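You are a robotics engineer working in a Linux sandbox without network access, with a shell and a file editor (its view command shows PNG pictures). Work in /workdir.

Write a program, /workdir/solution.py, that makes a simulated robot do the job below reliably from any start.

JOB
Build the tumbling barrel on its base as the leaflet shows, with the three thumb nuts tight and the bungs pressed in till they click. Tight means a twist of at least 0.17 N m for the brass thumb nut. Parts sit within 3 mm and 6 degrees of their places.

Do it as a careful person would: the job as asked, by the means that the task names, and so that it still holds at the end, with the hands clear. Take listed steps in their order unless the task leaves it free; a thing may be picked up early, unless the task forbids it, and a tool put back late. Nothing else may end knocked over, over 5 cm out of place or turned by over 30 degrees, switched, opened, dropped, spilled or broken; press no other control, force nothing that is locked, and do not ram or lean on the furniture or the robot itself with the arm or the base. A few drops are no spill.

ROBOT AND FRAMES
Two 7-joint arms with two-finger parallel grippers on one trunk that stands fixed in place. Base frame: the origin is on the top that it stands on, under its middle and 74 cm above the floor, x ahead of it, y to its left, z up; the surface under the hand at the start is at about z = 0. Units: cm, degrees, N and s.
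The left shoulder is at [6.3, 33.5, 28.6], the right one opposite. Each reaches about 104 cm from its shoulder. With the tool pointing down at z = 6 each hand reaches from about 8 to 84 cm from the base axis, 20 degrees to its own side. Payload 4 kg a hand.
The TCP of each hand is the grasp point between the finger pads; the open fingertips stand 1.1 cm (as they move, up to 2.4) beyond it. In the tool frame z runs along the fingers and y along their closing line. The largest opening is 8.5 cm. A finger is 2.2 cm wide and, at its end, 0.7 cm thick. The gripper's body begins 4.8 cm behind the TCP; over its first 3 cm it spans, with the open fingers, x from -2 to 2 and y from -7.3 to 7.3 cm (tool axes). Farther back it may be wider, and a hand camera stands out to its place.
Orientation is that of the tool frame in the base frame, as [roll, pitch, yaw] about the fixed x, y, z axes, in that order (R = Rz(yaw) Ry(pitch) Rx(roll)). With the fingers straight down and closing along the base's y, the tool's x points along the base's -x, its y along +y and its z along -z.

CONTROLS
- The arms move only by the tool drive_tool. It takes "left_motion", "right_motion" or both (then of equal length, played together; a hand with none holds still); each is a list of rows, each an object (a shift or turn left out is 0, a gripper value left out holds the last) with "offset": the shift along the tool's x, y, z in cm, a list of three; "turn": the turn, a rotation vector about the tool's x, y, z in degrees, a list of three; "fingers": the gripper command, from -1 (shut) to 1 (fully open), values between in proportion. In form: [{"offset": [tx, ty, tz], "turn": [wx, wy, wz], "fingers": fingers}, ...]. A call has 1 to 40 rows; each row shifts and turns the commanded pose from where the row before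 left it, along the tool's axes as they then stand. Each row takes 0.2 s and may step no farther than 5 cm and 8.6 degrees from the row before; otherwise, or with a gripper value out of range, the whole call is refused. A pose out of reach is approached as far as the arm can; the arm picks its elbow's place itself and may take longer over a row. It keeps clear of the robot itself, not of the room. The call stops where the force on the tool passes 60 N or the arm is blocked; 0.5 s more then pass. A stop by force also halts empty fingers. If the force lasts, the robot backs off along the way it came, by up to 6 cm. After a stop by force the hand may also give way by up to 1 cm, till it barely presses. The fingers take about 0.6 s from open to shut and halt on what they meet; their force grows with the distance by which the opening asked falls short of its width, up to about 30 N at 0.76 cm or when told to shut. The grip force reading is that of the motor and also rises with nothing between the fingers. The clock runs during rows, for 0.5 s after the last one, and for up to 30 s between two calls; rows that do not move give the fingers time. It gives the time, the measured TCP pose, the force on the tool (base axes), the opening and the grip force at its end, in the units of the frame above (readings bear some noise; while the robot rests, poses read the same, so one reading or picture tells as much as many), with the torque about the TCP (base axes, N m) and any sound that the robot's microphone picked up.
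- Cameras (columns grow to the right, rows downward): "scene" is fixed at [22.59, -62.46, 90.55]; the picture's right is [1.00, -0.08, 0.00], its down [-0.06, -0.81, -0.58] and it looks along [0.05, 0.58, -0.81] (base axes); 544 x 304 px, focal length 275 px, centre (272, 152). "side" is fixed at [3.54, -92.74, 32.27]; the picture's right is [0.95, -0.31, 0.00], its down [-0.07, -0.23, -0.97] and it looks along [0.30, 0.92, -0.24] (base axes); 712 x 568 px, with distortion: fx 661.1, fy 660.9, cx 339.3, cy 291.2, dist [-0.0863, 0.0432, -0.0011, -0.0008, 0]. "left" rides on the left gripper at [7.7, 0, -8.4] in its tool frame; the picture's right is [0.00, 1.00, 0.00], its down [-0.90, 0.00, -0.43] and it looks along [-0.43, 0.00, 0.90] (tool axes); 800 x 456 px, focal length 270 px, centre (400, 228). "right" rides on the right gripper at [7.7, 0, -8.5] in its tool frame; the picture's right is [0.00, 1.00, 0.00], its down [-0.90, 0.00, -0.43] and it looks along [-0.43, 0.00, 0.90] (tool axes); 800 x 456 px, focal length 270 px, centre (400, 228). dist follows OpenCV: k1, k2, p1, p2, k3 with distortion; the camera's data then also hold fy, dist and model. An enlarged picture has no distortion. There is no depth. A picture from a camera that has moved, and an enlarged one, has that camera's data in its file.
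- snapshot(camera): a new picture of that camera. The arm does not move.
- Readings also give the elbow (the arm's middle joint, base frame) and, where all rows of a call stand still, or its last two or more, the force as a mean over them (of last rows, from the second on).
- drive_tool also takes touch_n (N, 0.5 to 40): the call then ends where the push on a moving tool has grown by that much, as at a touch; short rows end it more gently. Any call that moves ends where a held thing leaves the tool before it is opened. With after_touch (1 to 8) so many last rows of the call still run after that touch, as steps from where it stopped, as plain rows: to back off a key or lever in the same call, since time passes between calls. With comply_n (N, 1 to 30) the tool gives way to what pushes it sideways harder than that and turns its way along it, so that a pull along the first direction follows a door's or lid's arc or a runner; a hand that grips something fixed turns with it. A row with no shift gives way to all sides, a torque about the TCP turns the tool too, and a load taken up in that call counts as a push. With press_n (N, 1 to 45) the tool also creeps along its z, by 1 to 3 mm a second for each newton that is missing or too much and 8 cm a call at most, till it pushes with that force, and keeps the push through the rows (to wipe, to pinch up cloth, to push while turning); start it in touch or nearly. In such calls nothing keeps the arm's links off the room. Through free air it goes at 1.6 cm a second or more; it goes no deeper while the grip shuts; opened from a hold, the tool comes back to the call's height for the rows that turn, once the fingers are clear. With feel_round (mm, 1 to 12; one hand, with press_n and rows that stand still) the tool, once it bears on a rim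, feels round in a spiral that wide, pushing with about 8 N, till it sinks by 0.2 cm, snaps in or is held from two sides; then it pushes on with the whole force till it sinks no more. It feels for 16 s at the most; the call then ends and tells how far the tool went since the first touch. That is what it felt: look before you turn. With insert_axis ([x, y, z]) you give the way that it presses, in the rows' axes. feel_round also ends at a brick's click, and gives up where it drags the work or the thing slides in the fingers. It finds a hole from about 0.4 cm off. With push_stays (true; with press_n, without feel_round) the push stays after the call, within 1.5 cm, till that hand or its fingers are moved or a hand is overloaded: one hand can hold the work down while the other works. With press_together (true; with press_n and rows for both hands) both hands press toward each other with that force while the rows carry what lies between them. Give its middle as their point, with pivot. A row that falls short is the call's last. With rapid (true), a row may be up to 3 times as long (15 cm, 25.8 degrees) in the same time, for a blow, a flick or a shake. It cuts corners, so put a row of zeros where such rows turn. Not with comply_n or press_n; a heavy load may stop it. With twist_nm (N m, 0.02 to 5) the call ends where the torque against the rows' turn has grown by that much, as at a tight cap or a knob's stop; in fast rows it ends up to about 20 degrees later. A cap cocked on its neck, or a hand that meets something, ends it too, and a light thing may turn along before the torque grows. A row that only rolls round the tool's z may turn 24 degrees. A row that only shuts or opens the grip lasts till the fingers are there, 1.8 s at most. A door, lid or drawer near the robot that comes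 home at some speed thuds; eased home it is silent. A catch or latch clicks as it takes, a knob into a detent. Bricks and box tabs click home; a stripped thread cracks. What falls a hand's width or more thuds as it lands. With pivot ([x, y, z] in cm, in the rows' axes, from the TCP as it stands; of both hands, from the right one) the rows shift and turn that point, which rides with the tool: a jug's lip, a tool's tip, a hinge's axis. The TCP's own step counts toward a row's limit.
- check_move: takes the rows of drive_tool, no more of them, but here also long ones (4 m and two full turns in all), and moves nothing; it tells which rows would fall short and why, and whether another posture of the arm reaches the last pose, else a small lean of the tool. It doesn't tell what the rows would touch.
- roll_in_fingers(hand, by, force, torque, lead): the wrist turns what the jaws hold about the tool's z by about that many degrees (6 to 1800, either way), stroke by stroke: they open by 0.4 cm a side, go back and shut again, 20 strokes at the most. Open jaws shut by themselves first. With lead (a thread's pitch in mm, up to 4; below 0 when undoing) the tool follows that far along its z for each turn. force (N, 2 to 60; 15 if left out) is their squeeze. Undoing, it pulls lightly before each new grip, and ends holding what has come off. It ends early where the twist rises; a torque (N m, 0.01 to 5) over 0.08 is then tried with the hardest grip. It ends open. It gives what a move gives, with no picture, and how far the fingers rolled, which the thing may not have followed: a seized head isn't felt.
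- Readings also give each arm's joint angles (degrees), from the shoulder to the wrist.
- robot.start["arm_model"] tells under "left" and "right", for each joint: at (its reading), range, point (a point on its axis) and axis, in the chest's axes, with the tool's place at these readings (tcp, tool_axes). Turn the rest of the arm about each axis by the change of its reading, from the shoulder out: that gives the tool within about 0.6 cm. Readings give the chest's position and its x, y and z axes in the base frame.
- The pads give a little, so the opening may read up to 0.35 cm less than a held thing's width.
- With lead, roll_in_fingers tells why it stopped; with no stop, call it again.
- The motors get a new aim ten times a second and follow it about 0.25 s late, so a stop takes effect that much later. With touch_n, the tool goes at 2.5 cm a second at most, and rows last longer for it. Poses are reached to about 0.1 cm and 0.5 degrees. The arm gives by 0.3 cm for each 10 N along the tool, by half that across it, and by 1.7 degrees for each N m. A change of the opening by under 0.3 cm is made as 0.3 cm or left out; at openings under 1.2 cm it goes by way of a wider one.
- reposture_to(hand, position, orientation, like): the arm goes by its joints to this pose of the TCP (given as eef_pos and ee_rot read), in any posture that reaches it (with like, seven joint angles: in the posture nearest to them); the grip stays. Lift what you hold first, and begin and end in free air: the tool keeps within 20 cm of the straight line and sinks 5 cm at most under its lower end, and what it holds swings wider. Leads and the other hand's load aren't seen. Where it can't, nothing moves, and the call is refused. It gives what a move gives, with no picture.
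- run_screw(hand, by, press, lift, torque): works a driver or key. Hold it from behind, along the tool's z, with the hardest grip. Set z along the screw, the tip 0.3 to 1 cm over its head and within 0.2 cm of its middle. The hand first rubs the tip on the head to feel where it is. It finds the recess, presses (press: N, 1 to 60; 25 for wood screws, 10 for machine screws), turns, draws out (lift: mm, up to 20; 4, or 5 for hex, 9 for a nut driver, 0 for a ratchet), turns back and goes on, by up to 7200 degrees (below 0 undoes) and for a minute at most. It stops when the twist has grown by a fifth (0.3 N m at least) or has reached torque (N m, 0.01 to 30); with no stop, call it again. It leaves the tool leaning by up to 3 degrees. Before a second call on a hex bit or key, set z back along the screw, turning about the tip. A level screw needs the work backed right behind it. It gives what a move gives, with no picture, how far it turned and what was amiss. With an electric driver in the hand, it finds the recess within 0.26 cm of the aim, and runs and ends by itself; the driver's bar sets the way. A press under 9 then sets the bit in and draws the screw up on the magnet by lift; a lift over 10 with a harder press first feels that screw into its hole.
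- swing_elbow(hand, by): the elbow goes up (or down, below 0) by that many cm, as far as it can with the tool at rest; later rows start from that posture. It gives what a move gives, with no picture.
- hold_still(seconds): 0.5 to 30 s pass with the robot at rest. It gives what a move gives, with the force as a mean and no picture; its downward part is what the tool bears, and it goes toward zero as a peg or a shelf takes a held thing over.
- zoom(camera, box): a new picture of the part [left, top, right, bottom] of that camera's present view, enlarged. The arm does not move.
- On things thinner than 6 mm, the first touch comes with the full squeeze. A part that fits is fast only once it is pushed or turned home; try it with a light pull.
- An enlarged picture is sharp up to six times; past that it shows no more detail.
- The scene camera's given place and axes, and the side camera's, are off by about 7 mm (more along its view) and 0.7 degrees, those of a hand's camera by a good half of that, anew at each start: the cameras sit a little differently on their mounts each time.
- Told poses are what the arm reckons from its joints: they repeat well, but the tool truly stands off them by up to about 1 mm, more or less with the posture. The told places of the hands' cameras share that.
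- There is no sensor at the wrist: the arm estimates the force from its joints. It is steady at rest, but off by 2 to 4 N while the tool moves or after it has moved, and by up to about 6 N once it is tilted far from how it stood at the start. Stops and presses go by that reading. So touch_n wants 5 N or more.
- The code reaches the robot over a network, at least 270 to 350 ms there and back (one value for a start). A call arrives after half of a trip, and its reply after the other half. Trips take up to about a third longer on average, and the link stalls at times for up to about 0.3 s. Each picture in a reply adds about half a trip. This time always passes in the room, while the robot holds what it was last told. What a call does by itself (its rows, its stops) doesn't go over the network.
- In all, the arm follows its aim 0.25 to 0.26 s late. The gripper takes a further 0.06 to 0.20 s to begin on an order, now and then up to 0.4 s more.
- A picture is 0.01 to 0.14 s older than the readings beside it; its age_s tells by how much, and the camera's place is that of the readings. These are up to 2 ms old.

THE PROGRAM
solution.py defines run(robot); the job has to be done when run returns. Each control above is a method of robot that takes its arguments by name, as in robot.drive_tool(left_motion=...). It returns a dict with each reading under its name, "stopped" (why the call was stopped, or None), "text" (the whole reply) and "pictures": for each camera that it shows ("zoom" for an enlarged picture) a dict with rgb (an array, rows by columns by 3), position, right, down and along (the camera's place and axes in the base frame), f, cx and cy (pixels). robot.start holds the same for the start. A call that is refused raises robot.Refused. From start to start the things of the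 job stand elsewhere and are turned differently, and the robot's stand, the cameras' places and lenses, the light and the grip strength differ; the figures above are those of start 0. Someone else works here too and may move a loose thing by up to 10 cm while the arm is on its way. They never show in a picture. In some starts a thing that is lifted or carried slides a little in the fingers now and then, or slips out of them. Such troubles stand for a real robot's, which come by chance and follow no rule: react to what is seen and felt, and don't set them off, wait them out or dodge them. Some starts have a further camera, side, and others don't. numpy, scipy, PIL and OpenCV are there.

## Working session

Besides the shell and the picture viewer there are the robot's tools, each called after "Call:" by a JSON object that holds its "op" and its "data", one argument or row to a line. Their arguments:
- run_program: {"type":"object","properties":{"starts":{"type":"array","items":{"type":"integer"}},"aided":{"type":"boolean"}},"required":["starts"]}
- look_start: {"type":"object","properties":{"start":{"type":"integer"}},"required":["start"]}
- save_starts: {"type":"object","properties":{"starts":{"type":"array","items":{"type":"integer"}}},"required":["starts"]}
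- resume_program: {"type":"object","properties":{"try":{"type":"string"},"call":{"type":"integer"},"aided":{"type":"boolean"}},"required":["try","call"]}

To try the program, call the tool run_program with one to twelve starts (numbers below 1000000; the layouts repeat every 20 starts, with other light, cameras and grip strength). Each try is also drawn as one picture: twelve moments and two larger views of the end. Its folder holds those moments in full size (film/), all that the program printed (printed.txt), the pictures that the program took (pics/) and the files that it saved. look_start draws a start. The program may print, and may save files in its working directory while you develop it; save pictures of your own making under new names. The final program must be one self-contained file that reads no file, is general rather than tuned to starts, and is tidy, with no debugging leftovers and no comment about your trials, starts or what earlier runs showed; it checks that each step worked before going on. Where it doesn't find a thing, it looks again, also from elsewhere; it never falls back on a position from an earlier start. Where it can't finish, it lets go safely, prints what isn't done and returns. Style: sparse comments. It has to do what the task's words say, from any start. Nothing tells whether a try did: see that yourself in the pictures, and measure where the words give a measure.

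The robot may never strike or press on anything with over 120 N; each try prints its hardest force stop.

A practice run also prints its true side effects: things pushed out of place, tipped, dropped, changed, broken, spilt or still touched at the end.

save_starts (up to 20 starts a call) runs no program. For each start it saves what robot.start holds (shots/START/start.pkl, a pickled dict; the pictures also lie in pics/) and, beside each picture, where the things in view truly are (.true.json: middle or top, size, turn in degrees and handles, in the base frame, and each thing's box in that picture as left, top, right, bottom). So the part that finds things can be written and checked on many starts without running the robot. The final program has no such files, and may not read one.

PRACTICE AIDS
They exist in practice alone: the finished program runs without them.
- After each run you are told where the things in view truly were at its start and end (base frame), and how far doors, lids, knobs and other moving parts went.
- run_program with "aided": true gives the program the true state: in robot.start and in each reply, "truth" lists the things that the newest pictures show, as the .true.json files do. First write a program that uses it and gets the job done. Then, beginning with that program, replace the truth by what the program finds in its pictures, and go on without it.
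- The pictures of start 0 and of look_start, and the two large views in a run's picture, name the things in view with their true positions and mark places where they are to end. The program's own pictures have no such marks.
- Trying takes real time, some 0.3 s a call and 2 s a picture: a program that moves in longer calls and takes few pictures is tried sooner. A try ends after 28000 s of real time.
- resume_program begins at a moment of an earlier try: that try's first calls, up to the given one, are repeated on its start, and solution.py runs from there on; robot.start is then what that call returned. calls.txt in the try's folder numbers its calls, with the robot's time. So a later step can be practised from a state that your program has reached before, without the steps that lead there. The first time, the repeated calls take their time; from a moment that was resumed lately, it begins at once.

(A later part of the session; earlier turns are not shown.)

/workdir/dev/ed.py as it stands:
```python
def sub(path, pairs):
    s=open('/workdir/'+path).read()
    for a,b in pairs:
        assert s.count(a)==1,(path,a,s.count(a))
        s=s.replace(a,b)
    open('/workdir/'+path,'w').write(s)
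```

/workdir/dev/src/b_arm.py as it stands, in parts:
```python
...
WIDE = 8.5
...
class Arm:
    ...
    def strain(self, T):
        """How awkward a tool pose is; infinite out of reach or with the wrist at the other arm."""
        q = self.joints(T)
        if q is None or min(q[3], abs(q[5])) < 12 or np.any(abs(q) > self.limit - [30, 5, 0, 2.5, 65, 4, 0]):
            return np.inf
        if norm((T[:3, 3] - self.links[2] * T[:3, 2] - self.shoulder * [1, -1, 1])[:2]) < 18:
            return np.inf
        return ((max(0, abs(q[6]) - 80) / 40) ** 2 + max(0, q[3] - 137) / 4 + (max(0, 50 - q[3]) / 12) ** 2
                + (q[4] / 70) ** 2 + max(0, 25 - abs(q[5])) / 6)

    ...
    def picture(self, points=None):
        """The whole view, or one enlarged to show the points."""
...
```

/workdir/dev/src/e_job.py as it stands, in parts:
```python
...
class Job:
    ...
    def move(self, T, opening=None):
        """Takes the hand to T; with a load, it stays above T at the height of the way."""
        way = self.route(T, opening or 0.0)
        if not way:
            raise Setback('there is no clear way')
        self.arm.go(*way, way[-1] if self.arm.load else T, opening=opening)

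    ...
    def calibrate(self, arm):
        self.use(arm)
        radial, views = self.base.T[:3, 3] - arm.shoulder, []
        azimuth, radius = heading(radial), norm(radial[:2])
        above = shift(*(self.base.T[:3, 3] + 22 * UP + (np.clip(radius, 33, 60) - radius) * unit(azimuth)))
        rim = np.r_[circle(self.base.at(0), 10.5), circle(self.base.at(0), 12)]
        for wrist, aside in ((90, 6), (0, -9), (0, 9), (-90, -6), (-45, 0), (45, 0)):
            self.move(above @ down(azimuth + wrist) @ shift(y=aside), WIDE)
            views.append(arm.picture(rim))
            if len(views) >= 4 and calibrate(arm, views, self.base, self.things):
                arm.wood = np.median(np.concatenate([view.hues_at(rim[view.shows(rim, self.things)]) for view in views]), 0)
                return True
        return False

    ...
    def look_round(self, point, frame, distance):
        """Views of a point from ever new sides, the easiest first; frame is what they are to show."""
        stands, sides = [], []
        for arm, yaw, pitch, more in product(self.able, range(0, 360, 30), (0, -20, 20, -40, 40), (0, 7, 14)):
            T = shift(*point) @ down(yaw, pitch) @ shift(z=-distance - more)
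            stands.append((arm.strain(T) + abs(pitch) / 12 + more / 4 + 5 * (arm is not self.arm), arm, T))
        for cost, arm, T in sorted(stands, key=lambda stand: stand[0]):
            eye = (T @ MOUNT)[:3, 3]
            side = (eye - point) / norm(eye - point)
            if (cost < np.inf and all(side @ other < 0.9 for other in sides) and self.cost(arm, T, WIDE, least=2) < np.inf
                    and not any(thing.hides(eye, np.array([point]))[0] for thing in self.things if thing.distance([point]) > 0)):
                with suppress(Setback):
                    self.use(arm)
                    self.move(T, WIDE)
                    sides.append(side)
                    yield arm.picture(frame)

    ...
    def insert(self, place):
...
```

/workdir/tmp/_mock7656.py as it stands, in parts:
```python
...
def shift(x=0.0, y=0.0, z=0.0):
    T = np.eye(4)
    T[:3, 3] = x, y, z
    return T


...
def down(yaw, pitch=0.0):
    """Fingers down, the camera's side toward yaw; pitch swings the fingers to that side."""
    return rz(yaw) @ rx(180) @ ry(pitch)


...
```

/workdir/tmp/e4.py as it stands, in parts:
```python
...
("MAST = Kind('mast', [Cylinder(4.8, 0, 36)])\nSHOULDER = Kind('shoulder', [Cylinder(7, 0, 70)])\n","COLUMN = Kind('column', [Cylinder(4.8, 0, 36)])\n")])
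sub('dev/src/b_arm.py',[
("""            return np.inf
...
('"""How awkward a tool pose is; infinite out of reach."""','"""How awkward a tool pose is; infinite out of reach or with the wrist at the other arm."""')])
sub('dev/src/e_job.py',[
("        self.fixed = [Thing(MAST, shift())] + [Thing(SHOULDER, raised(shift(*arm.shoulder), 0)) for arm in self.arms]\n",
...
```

```bash
cd /workdir && cat dev/data.py dev/show.py; cat dev/mock.py | head -150; cat mk.sh
```

```text
import pickle,glob,sys,numpy as np,cv2
sys.path.insert(0,'/workdir')
np.set_printoptions(suppress=True,precision=2,linewidth=200)
def recs(run):
    out=[]
    with open(glob.glob('/workdir/runs/'+run)[0]+'/views.pkl','rb') as f:
        while True:
            try: d=pickle.load(f)
            except EOFError: break
            d['rgb']=cv2.imdecode(d['png'],1)[:,:,::-1].copy(); out.append(d)
    return out
def module(*names):
    import types
    src=''.join(open(f).read() for f in sorted(glob.glob('/workdir/dev/src/*.py')))
    open('/workdir/tmp/_mod.py','w').write(src)
    m=types.ModuleType('m'); exec(compile(src,'/workdir/tmp/_mod.py','exec'),m.__dict__); return m
class Rb: pass
def arms(S,n=0):
    r=Rb(); r.start=pickle.load(open(f'/workdir/shots/{n%20}/start.pkl','rb'))
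    return {h:S.Arm(r,h) for h in ('left','right')}
def view(S,A,d):
    a=A[d['hand']]; a.opening=d['opening']; v=S.View(a,d); v.rec=d; return v
def grid(ims,cols,out,scale=1):
    ims=[cv2.resize(np.clip(i,0,255).astype(np.uint8),None,fx=scale,fy=scale,interpolation=cv2.INTER_AREA if scale<1 else cv2.INTER_CUBIC) for i in ims]
    h=max(i.shape[0] for i in ims); w=max(i.shape[1] for i in ims)
    M=np.zeros(((len(ims)+cols-1)//cols*h,cols*w,3),np.uint8)
    for k,i in enumerate(ims): M[k//cols*h:k//cols*h+i.shape[0],k%cols*w:k%cols*w+i.shape[1]]=i if i.ndim==3 else i[...,None]
    cv2.imwrite('/workdir/tmp/'+out,M[:,:,::-1])
LAY={0:(0,0),1:(5,-30),2:(0,-65),3:(0,-10),4:(0,-25),5:(5,0),6:(5,-10),7:(5,-20),8:(0,-10),9:(0,-25),10:(5,-5),11:(5,0),12:(5,-10),13:(5,10),14:(5,-20),15:(5,-10),16:(-5,-10),17:(5,-10),18:(0,-25),19:(5,-10)}
def trueB(n): return np.array([31.5+LAY[n%20][0],LAY[n%20][1],0.])
def draw(v,things,others=(),col=(0,255,0),im=None):
    im=np.clip(v.rgb,0,255).astype(np.uint8).copy() if im is None else im
    for t in things:
        p,d=v.outline(t,[o for o in others if o is not t])
        for x,y in v.project(p@t.T[:3,:3].T+t.T[:3,3]): cv2.circle(im,(int(x*16),int(y*16)),20,col,-1,cv2.LINE_AA,4)
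    return im
def kinds(S): return {k.name:k for k in vars(S).values() if isinstance(k,S.Kind)}
def things(S,l):
    K=kinds(S); K['mast']=K['shoulder']=K['column']; return [S.Thing(K[n],T) for n,T in l]
def job_at(S,n,rec):
    r=Rb(); r.start=pickle.load(open(f'/workdir/shots/{n%20}/start.pkl','rb')); J=S.Job(r)
    for k in ('fixed','built','loose'): setattr(J,k,things(S,rec['world'][k]))
    J.base=J.built[0]; J.rack=next(t for t in J.fixed if t.kind is S.RACK); J.station=J.rack.T@S.shift(y=-18); J.arm=next(a for a in J.arms if a.name==rec['hand'])
    J.able=[a for a in J.arms if S.apart(J.base.T,S.shift(*a.shoulder))<74]
    J.arm.T=J.arm.aim=rec['T']; J.arm.error=rec['error']; J.arm.wood=rec['wood']; J.arm.opening=rec['opening']; J.arm.q=J.arm.joints(rec['T'])
    return J
def fits(run):
    out=[]
    with open(glob.glob('/workdir/runs/'+run)[0]+'/fits.pkl','rb') as f:
        while True:
            try: out.append(pickle.load(f))
            except EOFError: return out
"""show.py run out cols scale call... : the views of these calls with the best fits drawn"""
import sys; sys.path.insert(0,'/workdir/dev')
from data import *
run,out,cols,scale=sys.argv[1:5]; calls=[int(c) for c in sys.argv[5:] if c.isdigit()]; raw='raw' in sys.argv
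S=module(); n=int(run.split('start')[1].split('_')[0]) if 'start' in run else int(run.split('_')[1]); A=arms(S,n); R={d['call']:d for d in recs(run) if d['call'] in calls}; F=fits(run); K=kinds(S); ims=[]
for c in calls:
    d=R[c]; v=view(S,A,d); A[d['hand']].error=d['error']; im=d['rgb'].copy(); best={}
    for f in F:
        if c in f['calls'] and f['share']>best.get(f['kind'],{'share':-1})['share']: best[f['kind']]=f
    if not raw:
        for f,col in zip(best.values(),[(0,255,0),(255,0,255),(0,255,255),(255,255,0),(255,0,0)]*3):
            t=S.Thing(K[f['kind']],f['T']); im=draw(v,[t],things(S,f['others']),col,im)
    cv2.putText(im,str(c),(5,25),0,0.8,(255,255,255),2); ims.append(im)
grid(ims,int(cols),out,float(scale))
"""Offline stand-in for the robot: exact kinematics, flat-shaded pictures, crude contact. For logic checks only."""
import sys, os, pickle, glob, json, time, types, numpy as np, cv2
sys.path.insert(0, '/workdir/dev')
from data import LAY, trueB
from scipy.spatial.transform import Rotation
def load(*extra):
    src = ''.join(open(f).read() for f in sorted(glob.glob('/workdir/dev/src/*.py')) + list(extra))
    path = '/workdir/tmp/_mock%d.py' % os.getpid(); open(path, 'w').write(src)
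    m = types.ModuleType('m'); exec(compile(src, path, 'exec'), m.__dict__); return m
COL = dict(axle=(170, 170, 175), vane=(45, 70, 140), stave=(190, 140, 90), tube=(160, 160, 165), plate=(80, 125, 85), nut=(170, 130, 25), bung=(235, 105, 35),
           base=(25, 25, 25), rack=(105, 115, 125), leaflet=(215, 205, 190), fittings=(110, 120, 130), column=(200, 200, 200), finger=(35, 35, 35))
class Mock:
    class Refused(Exception): pass
    def __init__(self, S, n, loose):
        self.S, self.start = S, pickle.load(open(f'/workdir/shots/{n % 20}/start.pkl', 'rb'))
        self.A = {h: S.Arm(self, h) for h in ('left', 'right')}
        self.T = {h: a.T for h, a in self.A.items()}; self.op = dict(left=8.52, right=8.52); self.held = dict(left=None, right=None)
        self.q = {h: a.q for h, a in self.A.items()}
        B = S.shift(*trueB(n)); self.base = S.Thing(S.BASE, B); K = B @ S.shift(0, 18)
        self.fixed = [self.base, S.Thing(S.RACK, K), S.Thing(S.LEAFLET, pickle.load(open('/workdir/dev/leaflet.pkl', 'rb'))[n % 20]), S.Thing(S.FITTINGS, B)]
        self.parts = [S.Thing(k, K @ T) for k, T in S.STOCK] + [S.Thing(k, B @ S.shift(x, y, .4 * (8 < x < 13.7 and -39 < y < -11.5)) @ S.rz(17 * x)) for k, x, y in loose]
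        self.clock, self.rolled, self.hook, self.rng = 0, 0, None, np.random.default_rng(n)
        self.err = {h: S.shift(*self.rng.normal(0, .2, 3)) @ S.turn(self.rng.normal(0, .3, 3)) for h in self.A}
        self.worst = []
        self.start = dict(self.start, pictures={h: dict(self.start['pictures'][h], rgb=self.rng.normal(99, 1, (456, 800, 3))) for h in self.A})
    def reply(self, **more):
        r = dict(clock=self.clock, stopped=None, text='')
        for h, T in self.T.items():
            q = self.A[h].joints(T); self.q[h] = self.q[h] if q is None else q
            r.update({h + '_eef_pos': T[:3, 3].tolist(), h + '_ee_rot': Rotation.from_matrix(T[:3, :3]).as_euler('xyz', degrees=True).tolist(), h + '_joint angles': self.q[h].tolist(),
                      h + '_opening': self.op[h], h + '_ft_force': [0, 0, 0]})
        r['truth'] = [dict(name=p.kind.name, centre=p.at().round(2).tolist(), tilt=round(self.S.lean(p.T))) for p in self.parts]
        r.update(more); return r
    def floor(self, p):
        S = self.S; l = S.apply(S.inverse(self.base.T), p.T[:3, 3])
        for k, places in S.STEPS:
            for P in places:
                if k is p.kind and S.norm(P[:2, 3] - l[:2]) < .5: return P[2, 3] + (.55 if k is S.NUT else .3 if k is S.BUNG and not getattr(p, 'snapped', 0) else 0)
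        return 0
    def drive_tool(self, left_motion=None, right_motion=None, touch_n=None, press_n=None, feel_round=None, insert_axis=None):
        S = self.S; h = 'left' if left_motion else 'right'; rows = left_motion or right_motion
        assert 1 <= len(rows) <= 40
        for row in rows:
            assert S.norm(row['offset']) <= 5 and S.norm(row['turn']) <= 8.6
            self.clock += .2
            T = self.T[h] @ S.shift(*row['offset']) @ S.turn(row['turn'])
            if self.A[h].joints(T) is None or self.A[h].joints(T)[3] > 147: return self.reply(text='out of reach')
            p = self.held[h]
            if p:
                P = T @ S.inverse(self.T[h]) @ p.T; low = S.apply(P, p.kind.corners)[:, 2].min() - self.floor(S.Thing(p.kind, P))
                if press_n and p.kind is not S.BUNG: return self.reply()
                if press_n: p.snapped = 1; p.T = S.raised(p.T, 10.9); return self.reply(heard='snap')
                if low < -.04 and P[2, 3] < p.T[2, 3] - 1e-6:
                    up = S.shift(z=-low); self.T[h], p.T = up @ T, up @ P
                    return self.reply(stopped='touch', text='as far along as the tool got')
                p.T = P
                if self.hook and self.hook(self, h, p):
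                    self.T[h] = T; self.held[h] = None; self.op[h] = 0; return self.reply(stopped='the held thing left the tool', text='the held thing left the tool', heard='thud')
            self.T[h] = T
            pts = S.apply(T, S.hand_points(self.op[h]))
            for t in self.fixed + self.parts:
                if t is not p and t.kind is not S.NUT and t.distance(pts) < -.05: self.worst.append((round(self.clock), t.kind.name, round(t.distance(pts), 2)))
            if 'fingers' in row:
                want = (row['fingers'] + 1) * 4.26; self.held[h] = None
                if want < self.op[h]:
                    for t in self.parts:
                        line = S.apply(T, [[x, y, z] for x in (-.8, -.4, 0, .4, .8) for z in S.tip(max(self.op[h] - 1.1, 0)) - np.array([.05, .25, .6, 1.2, 1.9]) for y in np.arange(-self.op[h] / 2, self.op[h] / 2, .02)])
                        loc = S.apply(S.inverse(t.T), line); inside = np.any([s.beyond(loc).max(1) < 0 for s in t.kind.solids], 0)
                        if inside.any():
                            y = S.apply(S.inverse(T), line[inside])[:, 1]
                            if np.ptp(y) > want: want = np.ptp(y); self.held[h] = t; t.T = S.shift(*(-(y.max() + y.min()) / 2 * T[:3, 1])) @ t.T; break
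                elif p and self.floor(p) == 0: self.settle(p)
                self.op[h] = float(round(want, 2))
        return self.reply()
    def settle(self, p):
        S = self.S
        if S.lean(p.T) < (3 if p.kind.height > 5 else 60): p.T = S.shift(*p.T[:2, 3]) @ S.rz(S.heading(p.T[:, 0]))
        p.T = S.shift(z=-p.corners()[:, 2].min()) @ p.T
    def reposture_to(self, hand, **k): return self.reply()
    def roll_in_fingers(self, hand, by, **k):
        S = self.S; p = self.held[hand] or self.nut; self.nut = p; self.held[hand] = None; self.op[hand] = 3.7; self.clock += by / 14
        drop = min(by / 3600, p.T[2, 3] - 11.6); p.T = S.shift(z=-drop) @ p.T; self.T[hand] = S.shift(z=-drop) @ self.T[hand] @ S.rz(150)
        return self.reply(text='the twist at the wrist rose to the torque asked for' if p.T[2, 3] < 11.601 else '')
    def hold_still(self, seconds): return self.reply()
    def snapshot(self, camera): return self.reply(pictures={camera: self.render(camera, [0, 0, 800, 456])})
    def zoom(self, camera, box): return self.reply(pictures={'zoom': self.render(camera, box)})
    def render(self, h, box):
        S = self.S; told = self.T[h] @ S.MOUNT; C = told @ self.err[h]; k = 800 / (box[2] - box[0]); f = S.FOCAL * k; c = (S.CENTRE - box[:2]) * k
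        u, v = np.meshgrid((np.arange(800) + .5 - c[0]) / f, (np.arange(456) + .5 - c[1]) / f); u, v = u.astype(np.float32), v.astype(np.float32)
        im = np.zeros((456, 800, 3), np.float32); inv = np.zeros((456, 800), np.float32); W = S.inverse(C)
        def face(P, col):
            P = S.apply(W, P); n = np.cross(P[1] - P[0], P[2] - P[0]); d = n @ P[0]
            if d >= 0: return
            Q = []
            for a, b in zip(P, np.roll(P, -1, 0)):
                if a[2] > 1: Q.append(a)
                if (a[2] > 1) != (b[2] > 1): Q.append(a + (b - a) * (1 - a[2]) / (b[2] - a[2]))
            if len(Q) < 3: return
            Q = np.array(Q); px = c - .5 + f * Q[:, :2] / Q[:, 2:]
            x0, y0 = np.clip(px.min(0), 0, [800, 456]).astype(int); x1, y1 = np.clip(px.max(0) + 2, 0, [800, 456]).astype(int)
            if x1 <= x0 or y1 <= y0: return
            X, Y = np.arange(x0, x1, dtype=np.float32)[None], np.arange(y0, y1, dtype=np.float32)[:, None]; m = np.ones((y1 - y0, x1 - x0), bool)
            for a, b in zip(px, np.roll(px, -1, 0)): m &= (b[0] - a[0]) * (Y - a[1]) - (b[1] - a[1]) * (X - a[0]) <= 0
            z = (n[0] * u[y0:y1, x0:x1] + n[1] * v[y0:y1, x0:x1] + n[2]) / d; m &= z > inv[y0:y1, x0:x1]
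            inv[y0:y1, x0:x1][m] = z[m]; nw = C[:3, :3] @ n / S.norm(n)
            im[y0:y1, x0:x1][m] = np.array(col) * (.68 + .3 * nw[2] + .17 * nw[0] + .1 * nw[1])
        face(np.array([[-10, -150, 0], [80, -150, 0], [80, 100, 0], [-10, 100, 0.]]), (200, 150, 100))
        for t in self.fixed + self.parts + S.fingers(self.T[h], self.op[h]):
            for i, s in enumerate(t.kind.solids):
                col = (230, 230, 230) if t.kind is S.BASE and (i == 0 or s.high > 5) else COL[t.kind.name]
                lo, hi = np.split(S.apply(t.T, s.corners), 2)
                if S.norm(lo[0] - lo[1]) < 1e-9: continue
                face(hi, col); face(lo[::-1], col)
                for j in range(len(lo)): face(np.array([lo[j - 1], lo[j], hi[j], hi[j - 1]]), col)
            if t.kind is S.LEAFLET:
                for h0 in (9.8, 18.8): face(S.apply(t.T, [(h0 + d) * S.unit(60) + .01 * S.unit(150) + [0, 0, z] for d, z in ((0, -21), (0, 21), (.15, 21), (.15, -21))]), (60, 60, 60))
            holes = {'plate': [(r, 1.6, d * S.unit(a)) for a in S.THIRDS for r, d in ((.45, 8.5), (1.05, 3.6))], 'nut': [(.4, 1.5, 0)]}.get(t.kind.name, [])
            for r, z, at in holes: face(S.apply(t.T, [at + r * S.unit(a) + [0, 0, z + .005] for a in range(0, 360, 15)]), (30, 30, 30))
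        im = cv2.GaussianBlur(im, (0, 0), .7) + self.rng.normal(0, 1.5, im.shape).astype(np.float32)
        return dict(rgb=np.clip(im, 0, 255).astype(np.uint8), position=told[:3, 3].tolist(), right=told[:3, 0].tolist(), down=told[:3, 1].tolist(), along=told[:3, 2].tolist(), f=f, cx=c[0], cy=c[1])
LOOSE = pickle.load(open('/workdir/dev/loose.pkl', 'rb'))
for n, more in {2: ' b20,-42', 9: ' p-14,-26', 14: ' n6,-28', 16: ' n-12.3,-41.1', 18: ' n12,-28 p-14,-26'}.items(): LOOSE[n] += more
def make(S, n):
    return Mock(S, n, [({'n': S.NUT, 'b': S.BUNG, 'p': S.PLATE}[w[0]], *map(float, w[1:].split(','))) for w in LOOSE.get(n % 20, LOOSE[0]).split()])
def workdir(name):
    d = '/workdir/runs/mock_%s' % name; os.makedirs(d, exist_ok=True); os.chdir(d)
    for f in glob.glob('*'): os.remove(f)
def dropper(which):
    """Lets the first part of each kind named fall when it is 9 cm from where it was taken; it lands flat nearby."""
    first, done = {}, set()
    def hook(r, h, p):
        S = r.S; first.setdefault(id(p), p.at())
        if p.kind.name not in which or p.kind.name in done or S.norm((p.at() - first[id(p)])[:2]) < 9: return False
        done.add(p.kind.name); c = p.at(); rng = r.rng
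        for k in range(500):
            tilt = {'nut': rng.choice([90, 180]), 'bung': rng.choice([111, 60]), 'plate': 0}.get(p.kind.name, rng.choice([90, -90]))
            T = S.shift(*(c[:2] + rng.normal(0, 3 + k / 30, 2))) @ S.rz(rng.uniform(0, 360)) @ S.rx(tilt) @ S.shift(z=-p.kind.height / 2)
            p.T = S.shift(z=-S.apply(T, p.kind.corners)[:, 2].min()) @ T
            pts = S.apply(p.T, p.kind.edges[:, :3])
            if all(t.distance(pts) > .5 for t in r.fixed + r.parts if t is not p): break
        S._log('DROPPED', p.kind.name, p.at(), p.T[:3, 2]); return True
    return hook
if __name__ == '__main__':
    n = int(sys.argv[1]); workdir(n); S = load('/workdir/dev/dbg.py'); r = make(S, n); t = time.time(); r.hook = dropper(sys.argv[2:])
    S.run(r); print(n, 'clock %.0f real %.0f' % (r.clock, time.time() - t), r.worst[:10])
#!/bin/bash
cd /workdir
cat dev/src/*.py "$@" > solution.py && python3 -m py_compile solution.py && wc -l solution.py
```

```bash
cd /workdir && cat dev/ed.py && cat > tmp/e5.py <<'EOF'
import sys; sys.path.insert(0,'/workdir/dev')
from ed import sub
sub('dev/src/b_arm.py',[
("np.any(abs(q) > self.limit - [30, 5, 0, 2.5, 65, 4, 0])","np.any(abs(q[:6]) > self.limit[:6] - [30, 5, 0, 2.5, 65, 4])"),
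("self.shoulder * [1, -1, 1])[:2]) < 18","self.shoulder * [1, -1, 1])[:2]) < 14"),
])
sub('dev/src/e_job.py',[
("""            self.move(above @ down(azimuth + wrist) @ shift(y=aside), WIDE)
            views.append(arm.picture(rim))
""","""            with suppress(Setback):
                self.move(above @ down(azimuth + wrist) @ shift(y=aside), WIDE)
                views.append(arm.picture(rim))
"""),
])
EOF
python3 tmp/e5.py; grep -v '^  #' runs/032_start80/log.txt | cut -c1-200 | grep -n 'DROPPED\|!!!\|=====\|-> \|> restage\|> take\|> check\|fit.*check\|> search' | head -150
```

```text
def sub(path, pairs):
    s=open('/workdir/'+path).read()
    for a,b in pairs:
        assert s.count(a)==1,(path,a,s.count(a))
        s=s.replace(a,b)
    open('/workdir/'+path,'w').write(s)
10:===== mount axle [0.  0.  0.8] yaw 0.0 lean 0.0 cpu 9
11:> take axle [38.94 27.51  0.56] yaw 90.0 lean 0.0 left [ 0.    0.   10.93] yaw -60.0 lean 180.0  cpu 9
15:DROPPED axle row 22 of 24
16:!!! insert Setback it slipped out of the fingers
17:> search axle [31.47  0.16  4.  ] cpu 11
21:  -> examine True cpu 17
22:===== mount vane [2.81 1.62 0.8 ] yaw 30.0 lean 0.0 cpu 17
23:> take vane [21.44 27.5   0.57] yaw 90.0 lean 0.0 left [-0.6  -0.    8.54] yaw 180.0 lean 155.0  cpu 17
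28:DROPPED vane row 15 of 22
29:!!! insert Setback it slipped out of the fingers
30:> search vane [34.59  5.61  4.  ] cpu 18
34:  -> examine True cpu 22
35:> restage vane [45.75  9.08  1.87] yaw -0.3 lean 89.6 [34.25  1.64  0.8 ] yaw 30.0 lean 0.0 cpu 22
36:> take vane [45.75  9.08  1.87] yaw -0.3 lean 89.6 left [ 1.31 -0.    4.19] yaw 0.0 lean 60.0   cpu 24
42:  -> restage True cpu 27
45:  -> examine True cpu 28
46:> take vane [55.4  30.05 -0.09] yaw -89.3 lean 0.2 left [-0.   -0.    8.43] yaw 180.0 lean 180.0  cpu 28
63:> check vane [2.81 1.62 0.8 ] yaw -150.0 lean 0.0 cpu 31
65:    fit [115] check vane 0.70 [34.34  1.69  0.8 ] yaw -150.0 lean 0.1 moved [0.06 0.04 0.  ] ERR [0.05 0.1  0.  ] tilt 0
66:===== mount vane [-2.81  1.62  0.8 ] yaw 150.0 lean 0.0 cpu 31
67:> take vane [30.44 27.5   0.56] yaw 90.0 lean 0.0 left [-0.   -0.    8.43] yaw 180.0 lean 180.0  cpu 31
84:> check vane [-2.81  1.62  0.8 ] yaw 150.0 lean 0.0 cpu 34
86:    fit [135] check vane 0.99 [28.73  1.61  0.8 ] yaw 150.0 lean 0.4 moved [ 0.06 -0.04 -0.  ] ERR [ 0.05 -0.01 -0.  ] tilt 0
87:===== mount vane [-0.   -3.24  0.8 ] yaw -90.0 lean 0.0 cpu 34
88:> take vane [25.94 27.5   0.57] yaw 90.0 lean 0.0 left [-0.37 -0.    8.55] yaw 180.0 lean 165.0  cpu 34
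92:DROPPED vane row 12 of 14
93:!!! insert Setback it slipped out of the fingers
94:> search vane [31.54 -4.11  4.  ] cpu 35
98:  -> examine True cpu 40
99:> restage vane [29.05 -8.86  2.71] yaw 117.3 lean 89.7 [31.47 -3.21  0.8 ] yaw -90.0 lean 0.0 cpu 40
100:> take vane [29.05 -8.86  2.71] yaw 117.3 lean 89.7 left [-1.31 -0.    0.59] yaw 0.0 lean 60.0   cpu 41
107:  -> restage True cpu 43
110:  -> examine True cpu 45
111:> take vane [ 55.33 -46.09  -0.04] yaw 149.9 lean 0.1 right [-0.   -0.    8.43] yaw 180.0 lean 180.0  cpu 45
128:> check vane [-0.   -3.24  0.8 ] yaw -90.0 lean 0.0 cpu 48
130:    fit [202] check vane 0.98 [31.48 -3.19  0.8 ] yaw -90.0 lean 0.2 moved [ 0.    0.05 -0.  ] ERR [-0.02  0.03 -0.  ] tilt 180
131:===== mount stave [5.6 0.  0.8] yaw -90.0 lean 0.0 cpu 48
132:> take stave [41.44 18.01  0.55] yaw -90.0 lean 0.0 right [-0.   -0.   10.93] yaw 180.0 lean 180.0  cpu 48
136:DROPPED stave row 7 of 9
137:!!! insert Setback it slipped out of the fingers
138:> search stave [37.75 -0.04  4.  ] cpu 49
142:  -> examine True cpu 54
143:> restage stave [34.83 10.48  1.06] yaw 57.3 lean 89.6 [37.07  0.01  0.8 ] yaw -90.0 lean 0.0 cpu 54
144:> take stave [34.83 10.48  1.06] yaw 57.3 lean 89.6 right [-0.17  1.67  8.9 ] yaw 90.0 lean 105.0   cpu 56
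150:  -> restage True cpu 58
153:  -> examine True cpu 60
154:> take stave [ 55.42 -38.04  -0.08] yaw 179.1 lean 0.4 right [ 0.37 -0.   11.05] yaw 180.0 lean 165.0  cpu 60
171:> check stave [5.6 0.  0.8] yaw -90.0 lean 0.0 cpu 62
173:    fit [262] check stave 0.82 [37.07 -0.01  0.81] yaw -89.8 lean 0.3 moved [-0.01 -0.    0.01] ERR [-0.03  0.01  0.01] tilt 180
174:===== mount stave [2.8  4.85 0.8 ] yaw -30.0 lean 0.0 cpu 62
175:> take stave [37.44 18.01  0.56] yaw -90.0 lean 0.0 right [-0.   -0.   10.93] yaw 180.0 lean 180.0  cpu 62
192:> check stave [2.8  4.85 0.8 ] yaw -30.0 lean 0.0 cpu 65
194:    fit [282] check stave 0.94 [34.19  4.84  0.81] yaw -30.1 lean 0.4 moved [-0.05  0.01  0.01] ERR [-0.14  0.06  0.01] tilt 0
195:===== mount stave [-2.8   4.85  0.8 ] yaw 30.0 lean 0.0 cpu 66
196:> take stave [33.44 18.    0.56] yaw -90.0 lean 0.0 right [-0.   -0.   10.93] yaw 180.0 lean 180.0  cpu 66
213:> check stave [-2.8   4.85  0.8 ] yaw 30.0 lean 0.0 cpu 69
215:    fit [302] check stave 0.91 [28.61  4.75  0.81] yaw 30.0 lean 0.4 moved [-0.06 -0.06  0.01] ERR [-0.12 -0.06  0.01] tilt 0
216:===== mount stave [-5.6  0.   0.8] yaw 90.0 lean 0.0 cpu 69
217:> take stave [29.44 18.    0.56] yaw -90.0 lean 0.0 right [-0.   -0.   10.93] yaw 180.0 lean 180.0  cpu 69
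234:> check stave [-5.6  0.   0.8] yaw 90.0 lean 0.0 cpu 73
236:    fit [324] check stave 0.94 [25.84 -0.09  0.81] yaw 90.1 lean 0.2 moved [-0.03 -0.03  0.01] ERR [-0.05 -0.1   0.01] tilt 0
237:===== mount stave [-2.8  -4.85  0.8 ] yaw 150.0 lean 0.0 cpu 73
238:> take stave [25.44 18.    0.57] yaw -90.0 lean 0.0 right [-0.   -0.   10.93] yaw 180.0 lean 180.0  cpu 73
255:> check stave [-2.8  -4.85  0.8 ] yaw 150.0 lean 0.0 cpu 76
257:    fit [346] check stave 0.80 [28.73 -4.85  0.81] yaw 150.1 lean 0.2 moved [ 0.03 -0.01  0.01] ERR [ 0.05 -0.06  0.01] tilt 0
258:===== mount stave [ 2.8  -4.85  0.8 ] yaw -150.0 lean 0.0 cpu 76
259:> take stave [21.44 18.    0.57] yaw -90.0 lean 0.0 right [-0.   -0.   10.93] yaw 180.0 lean 180.0  cpu 76
274:> check stave [ 2.8  -4.85  0.8 ] yaw -150.0 lean 0.0 cpu 79
276:    fit [366] check stave 0.94 [34.31 -4.88  0.81] yaw -150.2 lean 0.6 moved [ 0.04 -0.05  0.01] 
277:===== mount tube [0.  8.5 0.8] yaw 90.0 lean 0.0 cpu 79
278:> take tube [31.44 34.4   0.56] yaw 0.0 lean 0.0 right [-0.   -0.37  7.75] yaw 90.0 lean 165.0  cpu 81
290:> check tube [0.  8.5 0.8] yaw -0.0 lean 0.0 cpu 83
291:    fit [385] check tube 0.78 [31.5   8.42  0.79] yaw 0.0 lean 0.3 moved [-0.    0.02 -0.01] ERR [-0.01  0.05 -0.01] tilt 0
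292:===== mount tube [-7.36 -4.25  0.8 ] yaw -150.0 lean 0.0 cpu 83
293:> take tube [24.44 34.4   0.57] yaw 0.0 lean 0.0 right [-0.   -0.37  7.75] yaw 90.0 lean 165.0  cpu 85
306:> check tube [-7.36 -4.25  0.8 ] yaw -90.0 lean 0.0 cpu 87
308:    fit [405] check tube 0.73 [24.17 -4.3   0.79] yaw -89.9 lean 0.2 moved [ 0.02 -0.04 -0.01] ERR [-0.04  0.02 -0.01] tilt 0
309:===== mount tube [ 7.36 -4.25  0.8 ] yaw -30.0 lean 0.0 cpu 87
310:> take tube [38.44 34.41  0.56] yaw 0.0 lean 0.0 left [0.   0.   7.63] yaw -75.0 lean 180.0  cpu 87
314:DROPPED tube row 8 of 15
315:!!! insert Setback it slipped out of the fingers
316:> search tube [41.81  3.5   4.  ] cpu 88
320:  -> examine True cpu 93
321:> take tube [43.47 13.7   0.59] yaw -54.3 lean 0.1 left [-0.    0.    7.63] yaw 30.0 lean 180.0  cpu 94
335:> check tube [ 7.36 -4.25  0.8 ] yaw -45.0 lean 0.0 cpu 96
337:    fit [445] check tube 0.89 [38.76 -4.2   0.8 ] yaw -44.7 lean 0.2 moved [ 0.01 -0.03 -0.  ] ERR [-0.02  0.09 -0.  ] tilt 0
338:===== mount plate [ 0.  0. 10.] yaw 0.0 lean 0.0 cpu 96
341:  -> examine True cpu 99
342:> take plate [ 23.33 -25.25   0.  ] yaw 3.7 lean 0.1 left [ 0.   -0.    4.11] yaw -120.0 lean 180.0  cpu 99
346:DROPPED plate row 7 of 12
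347:!!! insert Setback it slipped out of the fingers
348:> search plate [31.19 -0.01  4.  ] cpu 100
356:  -> examine False cpu 125
357:> search plate [31.45  0.    3.96] cpu 125
365:  -> examine False cpu 148
366:> search plate [31.45 22.    3.96] cpu 148
367:> search plate [7.45 0.   3.98] cpu 148
375:  -> examine False cpu 173
376:> search plate [ 31.45 -24.     3.97] cpu 173
384:  -> examine False cpu 197
385:> search plate [55.45  0.01  3.94] cpu 197
386:> search plate [ 7.45 22.    3.98] cpu 198
387:> search plate [55.45 22.01  3.94] cpu 198
388:> search plate [  7.45 -24.     3.99] cpu 199
396:  -> examine False cpu 223
397:> search plate [ 55.45 -23.99   3.95] cpu 223
398:> search plate [31.44 40.    3.96] cpu 224
399:> search plate [ 7.44 40.    3.98] cpu 224
400:> search plate [55.44 40.01  3.94] cpu 288
401:> search plate [ 31.46 -48.     3.97] cpu 391
402:> search plate [  7.46 -48.     3.99] cpu 488
403:> search plate [ 55.46 -47.99   3.95] cpu 488
404:> search plate [31.36  0.04  6.2 ] cpu 489
412:  -> examine False cpu 519
413:> search plate [31.45  0.    3.96] cpu 519
421:  -> examine False cpu 548
422:> search plate [31.45 22.    3.96] cpu 548
423:> search plate [7.45 0.   3.98] cpu 548
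431:  -> examine False cpu 575
432:> search plate [ 31.45 -24.     3.97] cpu 575
440:  -> examine False cpu 598
441:> search plate [55.45  0.01  3.94] cpu 598
442:> search plate [ 7.45 22.    3.98] cpu 599
443:> search plate [55.45 22.01  3.94] cpu 600
444:> search plate [  7.45 -24.     3.99] cpu 600
452:  -> examine False cpu 627
453:> search plate [ 55.45 -23.99   3.95] cpu 627
454:> search plate [31.44 40.    3.96] cpu 627
455:> search plate [ 7.44 40.    3.98] cpu 628
456:> search plate [55.44 40.01  3.94] cpu 675
457:> search plate [ 31.46 -48.     3.97] cpu 753
458:> search plate [  7.46 -48.     3.99] cpu 842
459:> search plate [ 55.46 -47.99   3.95] cpu 843
460:!!! mount Trouble no plate is to be found
```

```bash
cd /workdir && for s in 83 85 87; do echo == $s; grep -v '^  #' runs/032_start$s/log.txt | cut -c1-190 | grep  'DROPPED\|!!!\|=====\|-> \|> restage\|> take\|> search\|best.*examine' | tail -32; done; ls runs/032_start83 runs/032_start83/film
```

```text
== 83
> search vane [31.5  11.97  3.95] cpu 27
    best [120, 122] examine vane 0.78 [0.78 0.78] [27.13  9.86  2.26] yaw -180.0 lean 90.0 moved [ 0.02 -0.01  0.02] ERR [-0.06 -0.04 -0.03] tilt 90
  -> examine True cpu 32
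> restage vane [27.13  9.86  2.26] yaw -180.0 lean 90.0 [28.63 -8.45  0.8 ] yaw 150.1 lean 0.0 cpu 32
  -> restage False cpu 32
> take vane [25.99 17.47  0.56] yaw 90.0 lean 0.0 left [-0.25 -0.    8.53] yaw 180.0 lean 170.0  cpu 32
===== mount vane [-0.   -3.24  0.8 ] yaw -90.0 lean 0.0 cpu 36
> restage vane [27.13  9.86  2.26] yaw -180.0 lean 90.0 [ 31.45 -13.29   0.8 ] yaw -89.9 lean 0.0 cpu 36
  -> restage False cpu 36
> restage stave [25.5   7.97  0.56] yaw -90.0 lean 0.0 cpu 36
> take stave [25.5   7.97  0.56] yaw -90.0 lean 0.0 left [-0.    0.    9.24] yaw 90.0 lean 180.0   cpu 37
  -> restage True cpu 38
> restage vane [27.13  9.86  2.26] yaw -180.0 lean 90.0 [ 31.45 -13.29   0.8 ] yaw -89.9 lean 0.0 cpu 38
  -> restage False cpu 39
> restage stave [29.5   7.97  0.56] yaw -90.0 lean 0.0 cpu 39
> take stave [29.5   7.97  0.56] yaw -90.0 lean 0.0 right [-0.    0.    9.24] yaw 90.0 lean 180.0   cpu 40
  -> restage True cpu 42
> restage vane [27.13  9.86  2.26] yaw -180.0 lean 90.0 [ 31.45 -13.29   0.8 ] yaw -89.9 lean 0.0 cpu 42
  -> restage False cpu 43
> restage stave [21.5   7.97  0.56] yaw -90.0 lean 0.0 cpu 43
> take stave [21.5   7.97  0.56] yaw -90.0 lean 0.0 right [-0.    0.    9.24] yaw 90.0 lean 180.0   cpu 43
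  -> restage True cpu 46
> restage vane [27.13  9.86  2.26] yaw -180.0 lean 90.0 [ 31.45 -13.29   0.8 ] yaw -89.9 lean 0.0 cpu 46
  -> restage False cpu 47
> restage stave [33.5   7.97  0.55] yaw -90.0 lean 0.0 cpu 47
> take stave [33.5   7.97  0.55] yaw -90.0 lean 0.0 right [-0.    0.19  9.39] yaw 90.0 lean 165.0   cpu 47
  -> restage True cpu 50
> restage vane [27.13  9.86  2.26] yaw -180.0 lean 90.0 [ 31.45 -13.29   0.8 ] yaw -89.9 lean 0.0 cpu 50
  -> restage False cpu 51
> restage stave [37.5   7.98  0.55] yaw -90.0 lean 0.0 cpu 51
  -> restage False cpu 53
!!! mount Trouble no vane is within reach
== 85
  -> restage True cpu 81
> restage vane [28.36  8.26  1.17] yaw -166.2 lean 67.3 [36.49 -3.31  0.8 ] yaw -89.9 lean 0.0 cpu 81
  -> restage False cpu 81
> restage nut [16.51  9.92  0.05] yaw 150.1 lean 0.3 cpu 81
> take nut [16.51  9.92  0.05] yaw 150.1 lean 0.3 right [-0.   -0.    2.58] yaw -150.0 lean 180.0   cpu 82
  -> restage True cpu 83
> restage vane [28.36  8.26  1.17] yaw -166.2 lean 67.3 [36.49 -3.31  0.8 ] yaw -89.9 lean 0.0 cpu 83
  -> restage False cpu 84
> restage nut [16.56 10.02  0.05] yaw 150.1 lean 0.5 cpu 84
> take nut [16.56 10.02  0.05] yaw 150.1 lean 0.5 right [0.   0.   2.59] yaw -105.0 lean 180.0   cpu 85
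  -> restage True cpu 86
> restage vane [28.36  8.26  1.17] yaw -166.2 lean 67.3 [36.49 -3.31  0.8 ] yaw -89.9 lean 0.0 cpu 86
  -> restage False cpu 87
> restage nut [16.57  9.98  0.01] yaw 104.6 lean 0.3 cpu 87
> take nut [16.57  9.98  0.01] yaw 104.6 lean 0.3 right [ 0.   -0.    2.58] yaw -60.0 lean 180.0   cpu 87
  -> restage True cpu 88
> restage vane [28.36  8.26  1.17] yaw -166.2 lean 67.3 [36.49 -3.31  0.8 ] yaw -89.9 lean 0.0 cpu 88
  -> restage False cpu 89
> restage nut [16.55  9.96  0.02] yaw 60.1 lean 0.4 cpu 89
> take nut [16.55  9.96  0.02] yaw 60.1 lean 0.4 right [ 0.   -0.    2.59] yaw -45.0 lean 180.0   cpu 90
  -> restage True cpu 91
> restage vane [28.36  8.26  1.17] yaw -166.2 lean 67.3 [36.49 -3.31  0.8 ] yaw -89.9 lean 0.0 cpu 91
  -> restage False cpu 91
> restage nut [16.48 10.06  0.03] yaw 45.2 lean 0.2 cpu 91
> take nut [16.48 10.06  0.03] yaw 45.2 lean 0.2 right [-0.    0.    2.58] yaw -45.0 lean 180.0   cpu 92
  -> restage True cpu 93
> restage vane [28.36  8.26  1.17] yaw -166.2 lean 67.3 [36.49 -3.31  0.8 ] yaw -89.9 lean 0.0 cpu 93
  -> restage False cpu 94
> restage nut [16.41 10.07  0.02] yaw 134.8 lean 0.1 cpu 94
> take nut [16.41 10.07  0.02] yaw 134.8 lean 0.1 right [-0.   -0.    2.58] yaw -105.0 lean 180.0   cpu 94
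  -> restage True cpu 96
!!! mount Trouble a vane could not be mounted
== 87
  -> restage True cpu 163
> restage vane [53.46 -1.94  0.29] yaw 89.8 lean 29.3 [ 36.55 -23.32   0.8 ] yaw -90.1 lean 0.0 cpu 163
  -> restage False cpu 166
> restage nut [56.6   6.14  0.12] yaw -104.9 lean 0.3 cpu 166
> take nut [56.6   6.14  0.12] yaw -104.9 lean 0.3 right [-0.18 -0.32  2.71] yaw -120.0 lean 165.0   cpu 167
  -> restage True cpu 169
> restage vane [53.46 -1.94  0.29] yaw 89.8 lean 29.3 [ 36.55 -23.32   0.8 ] yaw -90.1 lean 0.0 cpu 169
  -> restage False cpu 172
> restage nut [56.55  6.11  0.09] yaw -120.1 lean 0.2 cpu 172
> take nut [56.55  6.11  0.09] yaw -120.1 lean 0.2 right [-0.1  -0.36  2.7 ] yaw -105.0 lean 165.0   cpu 173
  -> restage True cpu 174
> restage vane [53.46 -1.94  0.29] yaw 89.8 lean 29.3 [ 36.55 -23.32   0.8 ] yaw -90.1 lean 0.0 cpu 174
  -> restage False cpu 177
> restage nut [56.54  6.06  0.09] yaw -135.1 lean 0.1 cpu 177
> take nut [56.54  6.06  0.09] yaw -135.1 lean 0.1 right [-0.   -0.37  2.71] yaw -90.0 lean 165.0   cpu 178
  -> restage True cpu 179
> restage vane [53.46 -1.94  0.29] yaw 89.8 lean 29.3 [ 36.55 -23.32   0.8 ] yaw -90.1 lean 0.0 cpu 179
  -> restage False cpu 182
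> restage nut [56.56  6.12  0.09] yaw -150.2 lean 0.1 cpu 182
> take nut [56.56  6.12  0.09] yaw -150.2 lean 0.1 right [ 0.1  -0.36  2.7 ] yaw -75.0 lean 165.0   cpu 183
  -> restage True cpu 184
> restage vane [53.46 -1.94  0.29] yaw 89.8 lean 29.3 [ 36.55 -23.32   0.8 ] yaw -90.1 lean 0.0 cpu 184
  -> restage False cpu 187
> restage nut [56.56  6.16  0.09] yaw -164.9 lean 0.3 cpu 187
> take nut [56.56  6.16  0.09] yaw -164.9 lean 0.3 right [ 0.19 -0.32  2.71] yaw -60.0 lean 165.0   cpu 189
  -> restage True cpu 190
> restage vane [53.46 -1.94  0.29] yaw 89.8 lean 29.3 [ 36.55 -23.32   0.8 ] yaw -90.1 lean 0.0 cpu 190
  -> restage False cpu 193
> restage nut [56.57  6.08  0.12] yaw 180.0 lean 0.2 cpu 193
> take nut [56.57  6.08  0.12] yaw 180.0 lean 0.2 right [ 0.26 -0.26  2.7 ] yaw -45.0 lean 165.0   cpu 194
  -> restage True cpu 196
!!! mount Trouble a vane could not be mounted
runs/032_start83:
calls.txt
film
film.png
fits.pkl
log.txt
pics
printed.txt
solution.py
views.pkl

runs/032_start83/film:
00_0s.png
01_32s.png
02_58s.png
03_84s.png
04_110s.png
05_141s.png
06_170s.png
07_225s.png
08_275s.png
09_354s.png
10_420s.png
11_515s.png
```

```bash
cd /workdir && for s in 83 85 87; do echo == $s; grep -v '^  #' runs/032_start$s/log.txt | cut -c1-190 | grep  'DROPPED\|!!!\|> search\|best.*examine.*vane\|best.*search' | head -22; done; python3 dev/show.py 032_start83 a.png 2 1 120 122
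```

```text
== 83
DROPPED vane row 8 of 13
!!! insert Setback it slipped out of the fingers
> search vane [28.04 -8.04  4.  ] cpu 18
    best [88, 90, 92, 94] search vane 0.45 [0.38 0.45 0.38 0.3  0.31 0.37 0.22 0.2 ] [32.84 -3.9   2.6 ] yaw 150.4 lean 28.0 moved [ 5.6  -8.54 -8.6 ] ERR [-2.62  2.52  1.23] tilt 0
    best [96, 98] examine vane 0.49 [0.44 0.49] [33.08 -4.02  2.06] yaw 149.8 lean 22.8 moved [ 0.24 -0.12 -0.55] ERR [-2.12  2.71  0.87] tilt 0
    best [96, 98, 100] examine vane 0.37 [0.37 0.35] [33.07 -4.18  2.48] yaw 150.2 lean 25.5 moved [ 0.23 -0.28 -0.13] ERR [-2.28  2.39  1.2 ] tilt 0
    best [96, 98, 100, 102] examine vane 0.40 [0.4  0.37] [33.09 -4.02  2.09] yaw 150.4 lean 24.4 moved [ 0.25 -0.12 -0.51] ERR [-2.27  2.66  0.86] tilt 0
> search vane [ 31.51 -10.03   3.96] cpu 24
    best [104, 106, 108, 110] search vane 0.32 [0.29 0.25 0.32 0.   0.18 0.32 0.27] [28.9  -8.79  0.8 ] yaw 149.4 lean 0.1 moved [-3.2  -6.95 -4.52] 
> search vane [31.5  11.97  3.95] cpu 27
    best [112, 114, 116, 118] search vane 0.68 [0.53 0.47 0.39 0.68 0.38 0.34 0.3  0.16] [27.11  9.87  2.25] yaw -179.4 lean 90.3 moved [-21.08  11.92   0.42] ERR [-0.07 -0.03 -0.08] tilt 90
    best [120, 122] examine vane 0.78 [0.78 0.78] [27.13  9.86  2.26] yaw -180.0 lean 90.0 moved [ 0.02 -0.01  0.02] ERR [-0.06 -0.04 -0.03] tilt 90
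!!! mount Trouble no vane is within reach
== 85
DROPPED vane row 4 of 21
!!! insert Setback it slipped out of the fingers
> search vane [31.64 22.6   4.  ] cpu 14
    best [64, 66, 68, 70] search vane 0.75 [0.75 0.75 0.75 0.44 0.36 0.39 0.17 0.34] [28.38 17.33  4.94] yaw 13.8 lean 112.7 moved [ 0.18  0.13 -0.05] ERR [-0.03  0.01 -0.05] tilt 113
    best [72, 74] examine vane 0.83 [0.83 0.82] [28.4  17.29  4.96] yaw 13.8 lean 112.7 moved [ 0.02 -0.04  0.02] ERR [-0.02 -0.02 -0.04] tilt 113
!!! mount Trouble a vane could not be mounted
== 87
DROPPED axle row 2 of 12
!!! insert Setback it slipped out of the fingers
> search axle [43.34 -2.6   4.  ] cpu 10
    best [40, 42, 44, 46] search axle 0.74 [0.57 0.57 0.57 0.57 0.57 0.57 0.21 0.74] [ 36.75 -19.64   0.8 ] yaw 0.0 lean 0.0 moved [ -2.62 -34.1   -0.65] 
> search axle [36.56  2.    4.  ] cpu 18
    best [56, 58, 60, 62] search axle 0.57 [0.57 0.57 0.57 0.57 0.57 0.57 0.19 0.47] [50.91  6.58  1.43] yaw 55.1 lean 89.6 moved [-0.1  -0.05 -0.  ] ERR [0.02 0.01 0.08] tilt 90
!!! take Setback the arm was held up
!!! restage Setback the arm was held up
DROPPED vane row 4 of 13
!!! insert Setback it slipped out of the fingers
> search vane [40.01 -5.63  4.  ] cpu 36
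    best [127, 129, 131, 133] search vane 0.35 [0.33 0.35 0.22 0.32 0.25 0.27] [ 31.07 -15.93   4.14] yaw -174.2 lean 88.0 moved [ -8.24 -17.28  -4.65] 
> search vane [36.56  2.    4.  ] cpu 40
    best [135, 137, 139, 141] search vane 0.57 [0.52 0.52 0.45 0.4  0.4  0.33 0.22 0.27] [ 36.64 -23.14   0.8 ] yaw -90.2 lean 0.0 moved [  0.29 -10.92  -3.78] 
    best [143, 145] examine vane 0.37 [0.37 0.35] [ 36.94 -23.06   0.6 ] yaw -87.7 lean 0.5 moved [ 0.29  0.08 -0.2 ] 
    best [143, 145, 147] examine vane 0.32 [0.32 0.3 ] [ 36.91 -22.84   0.59] yaw -86.7 lean 1.1 moved [ 0.27  0.3  -0.21] 
    best [143, 145, 147, 149] examine vane 0.28 [0.28 0.29] [ 36.9  -22.83   0.6 ] yaw -86.8 lean 1.1 moved [ 0.25  0.31 -0.2 ] 
> search vane [ 36.59 -20.     3.98] cpu 46
    best [151, 153, 155, 157] search vane 0.48 [0.44 0.48 0.   0.23 0.24 0.27] [40.37 -7.04 15.62] yaw -91.9 lean 170.2 moved [-0.05  0.13 -0.72] 
    best [159, 161] examine vane 0.33 [0.33 0.26] [40.22 -7.03 15.38] yaw -89.2 lean 169.5 moved [-0.15  0.01 -0.24] 
    best [159, 161, 163] examine vane 0.31 [0.31 0.29] [40.23 -7.04 15.44] yaw -88.9 lean 169.5 moved [-0.14  0.01 -0.18] 
    best [159, 161, 163, 165] examine vane 0.26 [0.23 0.26] [40.72 -8.49 15.58] yaw -93.7 lean 162.7 moved [ 0.35 -1.45 -0.04] 
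```

```bash
cd /workdir && grep -v '^  #' runs/032_start87/log.txt | cut -c1-190 | grep  'DROPPED\|!!!\|> search\|best.*examine.*vane\|best.*search' | sed -n 22,50p; python3 dev/show.py 032_start85 b.png 2 1 72 74; python3 - <<'EOF'
import cv2,numpy as np
a=cv2.imread('/workdir/tmp/a.png'); b=cv2.imread('/workdir/tmp/b.png'); cv2.imwrite('/workdir/tmp/a.png',np.vstack([a,b]))
EOF
```

```text
    best [159, 161, 163, 165] examine vane 0.26 [0.23 0.26] [40.72 -8.49 15.58] yaw -93.7 lean 162.7 moved [ 0.35 -1.45 -0.04] 
> search vane [60.56  2.04  3.99] cpu 50
    best [167, 169, 171, 173] search vane 0.51 [0.48 0.47 0.51 0.36 0.32 0.38 0.   0.47] [53.41 -1.88  0.34] yaw 89.5 lean 25.7 moved [-3.23  7.74 -6.97] 
    best [175, 177] examine vane 0.65 [0.65 0.54] [53.46 -1.94  0.29] yaw 89.8 lean 29.3 moved [ 0.05 -0.07 -0.05] 
!!! mount Trouble a vane could not be mounted
```

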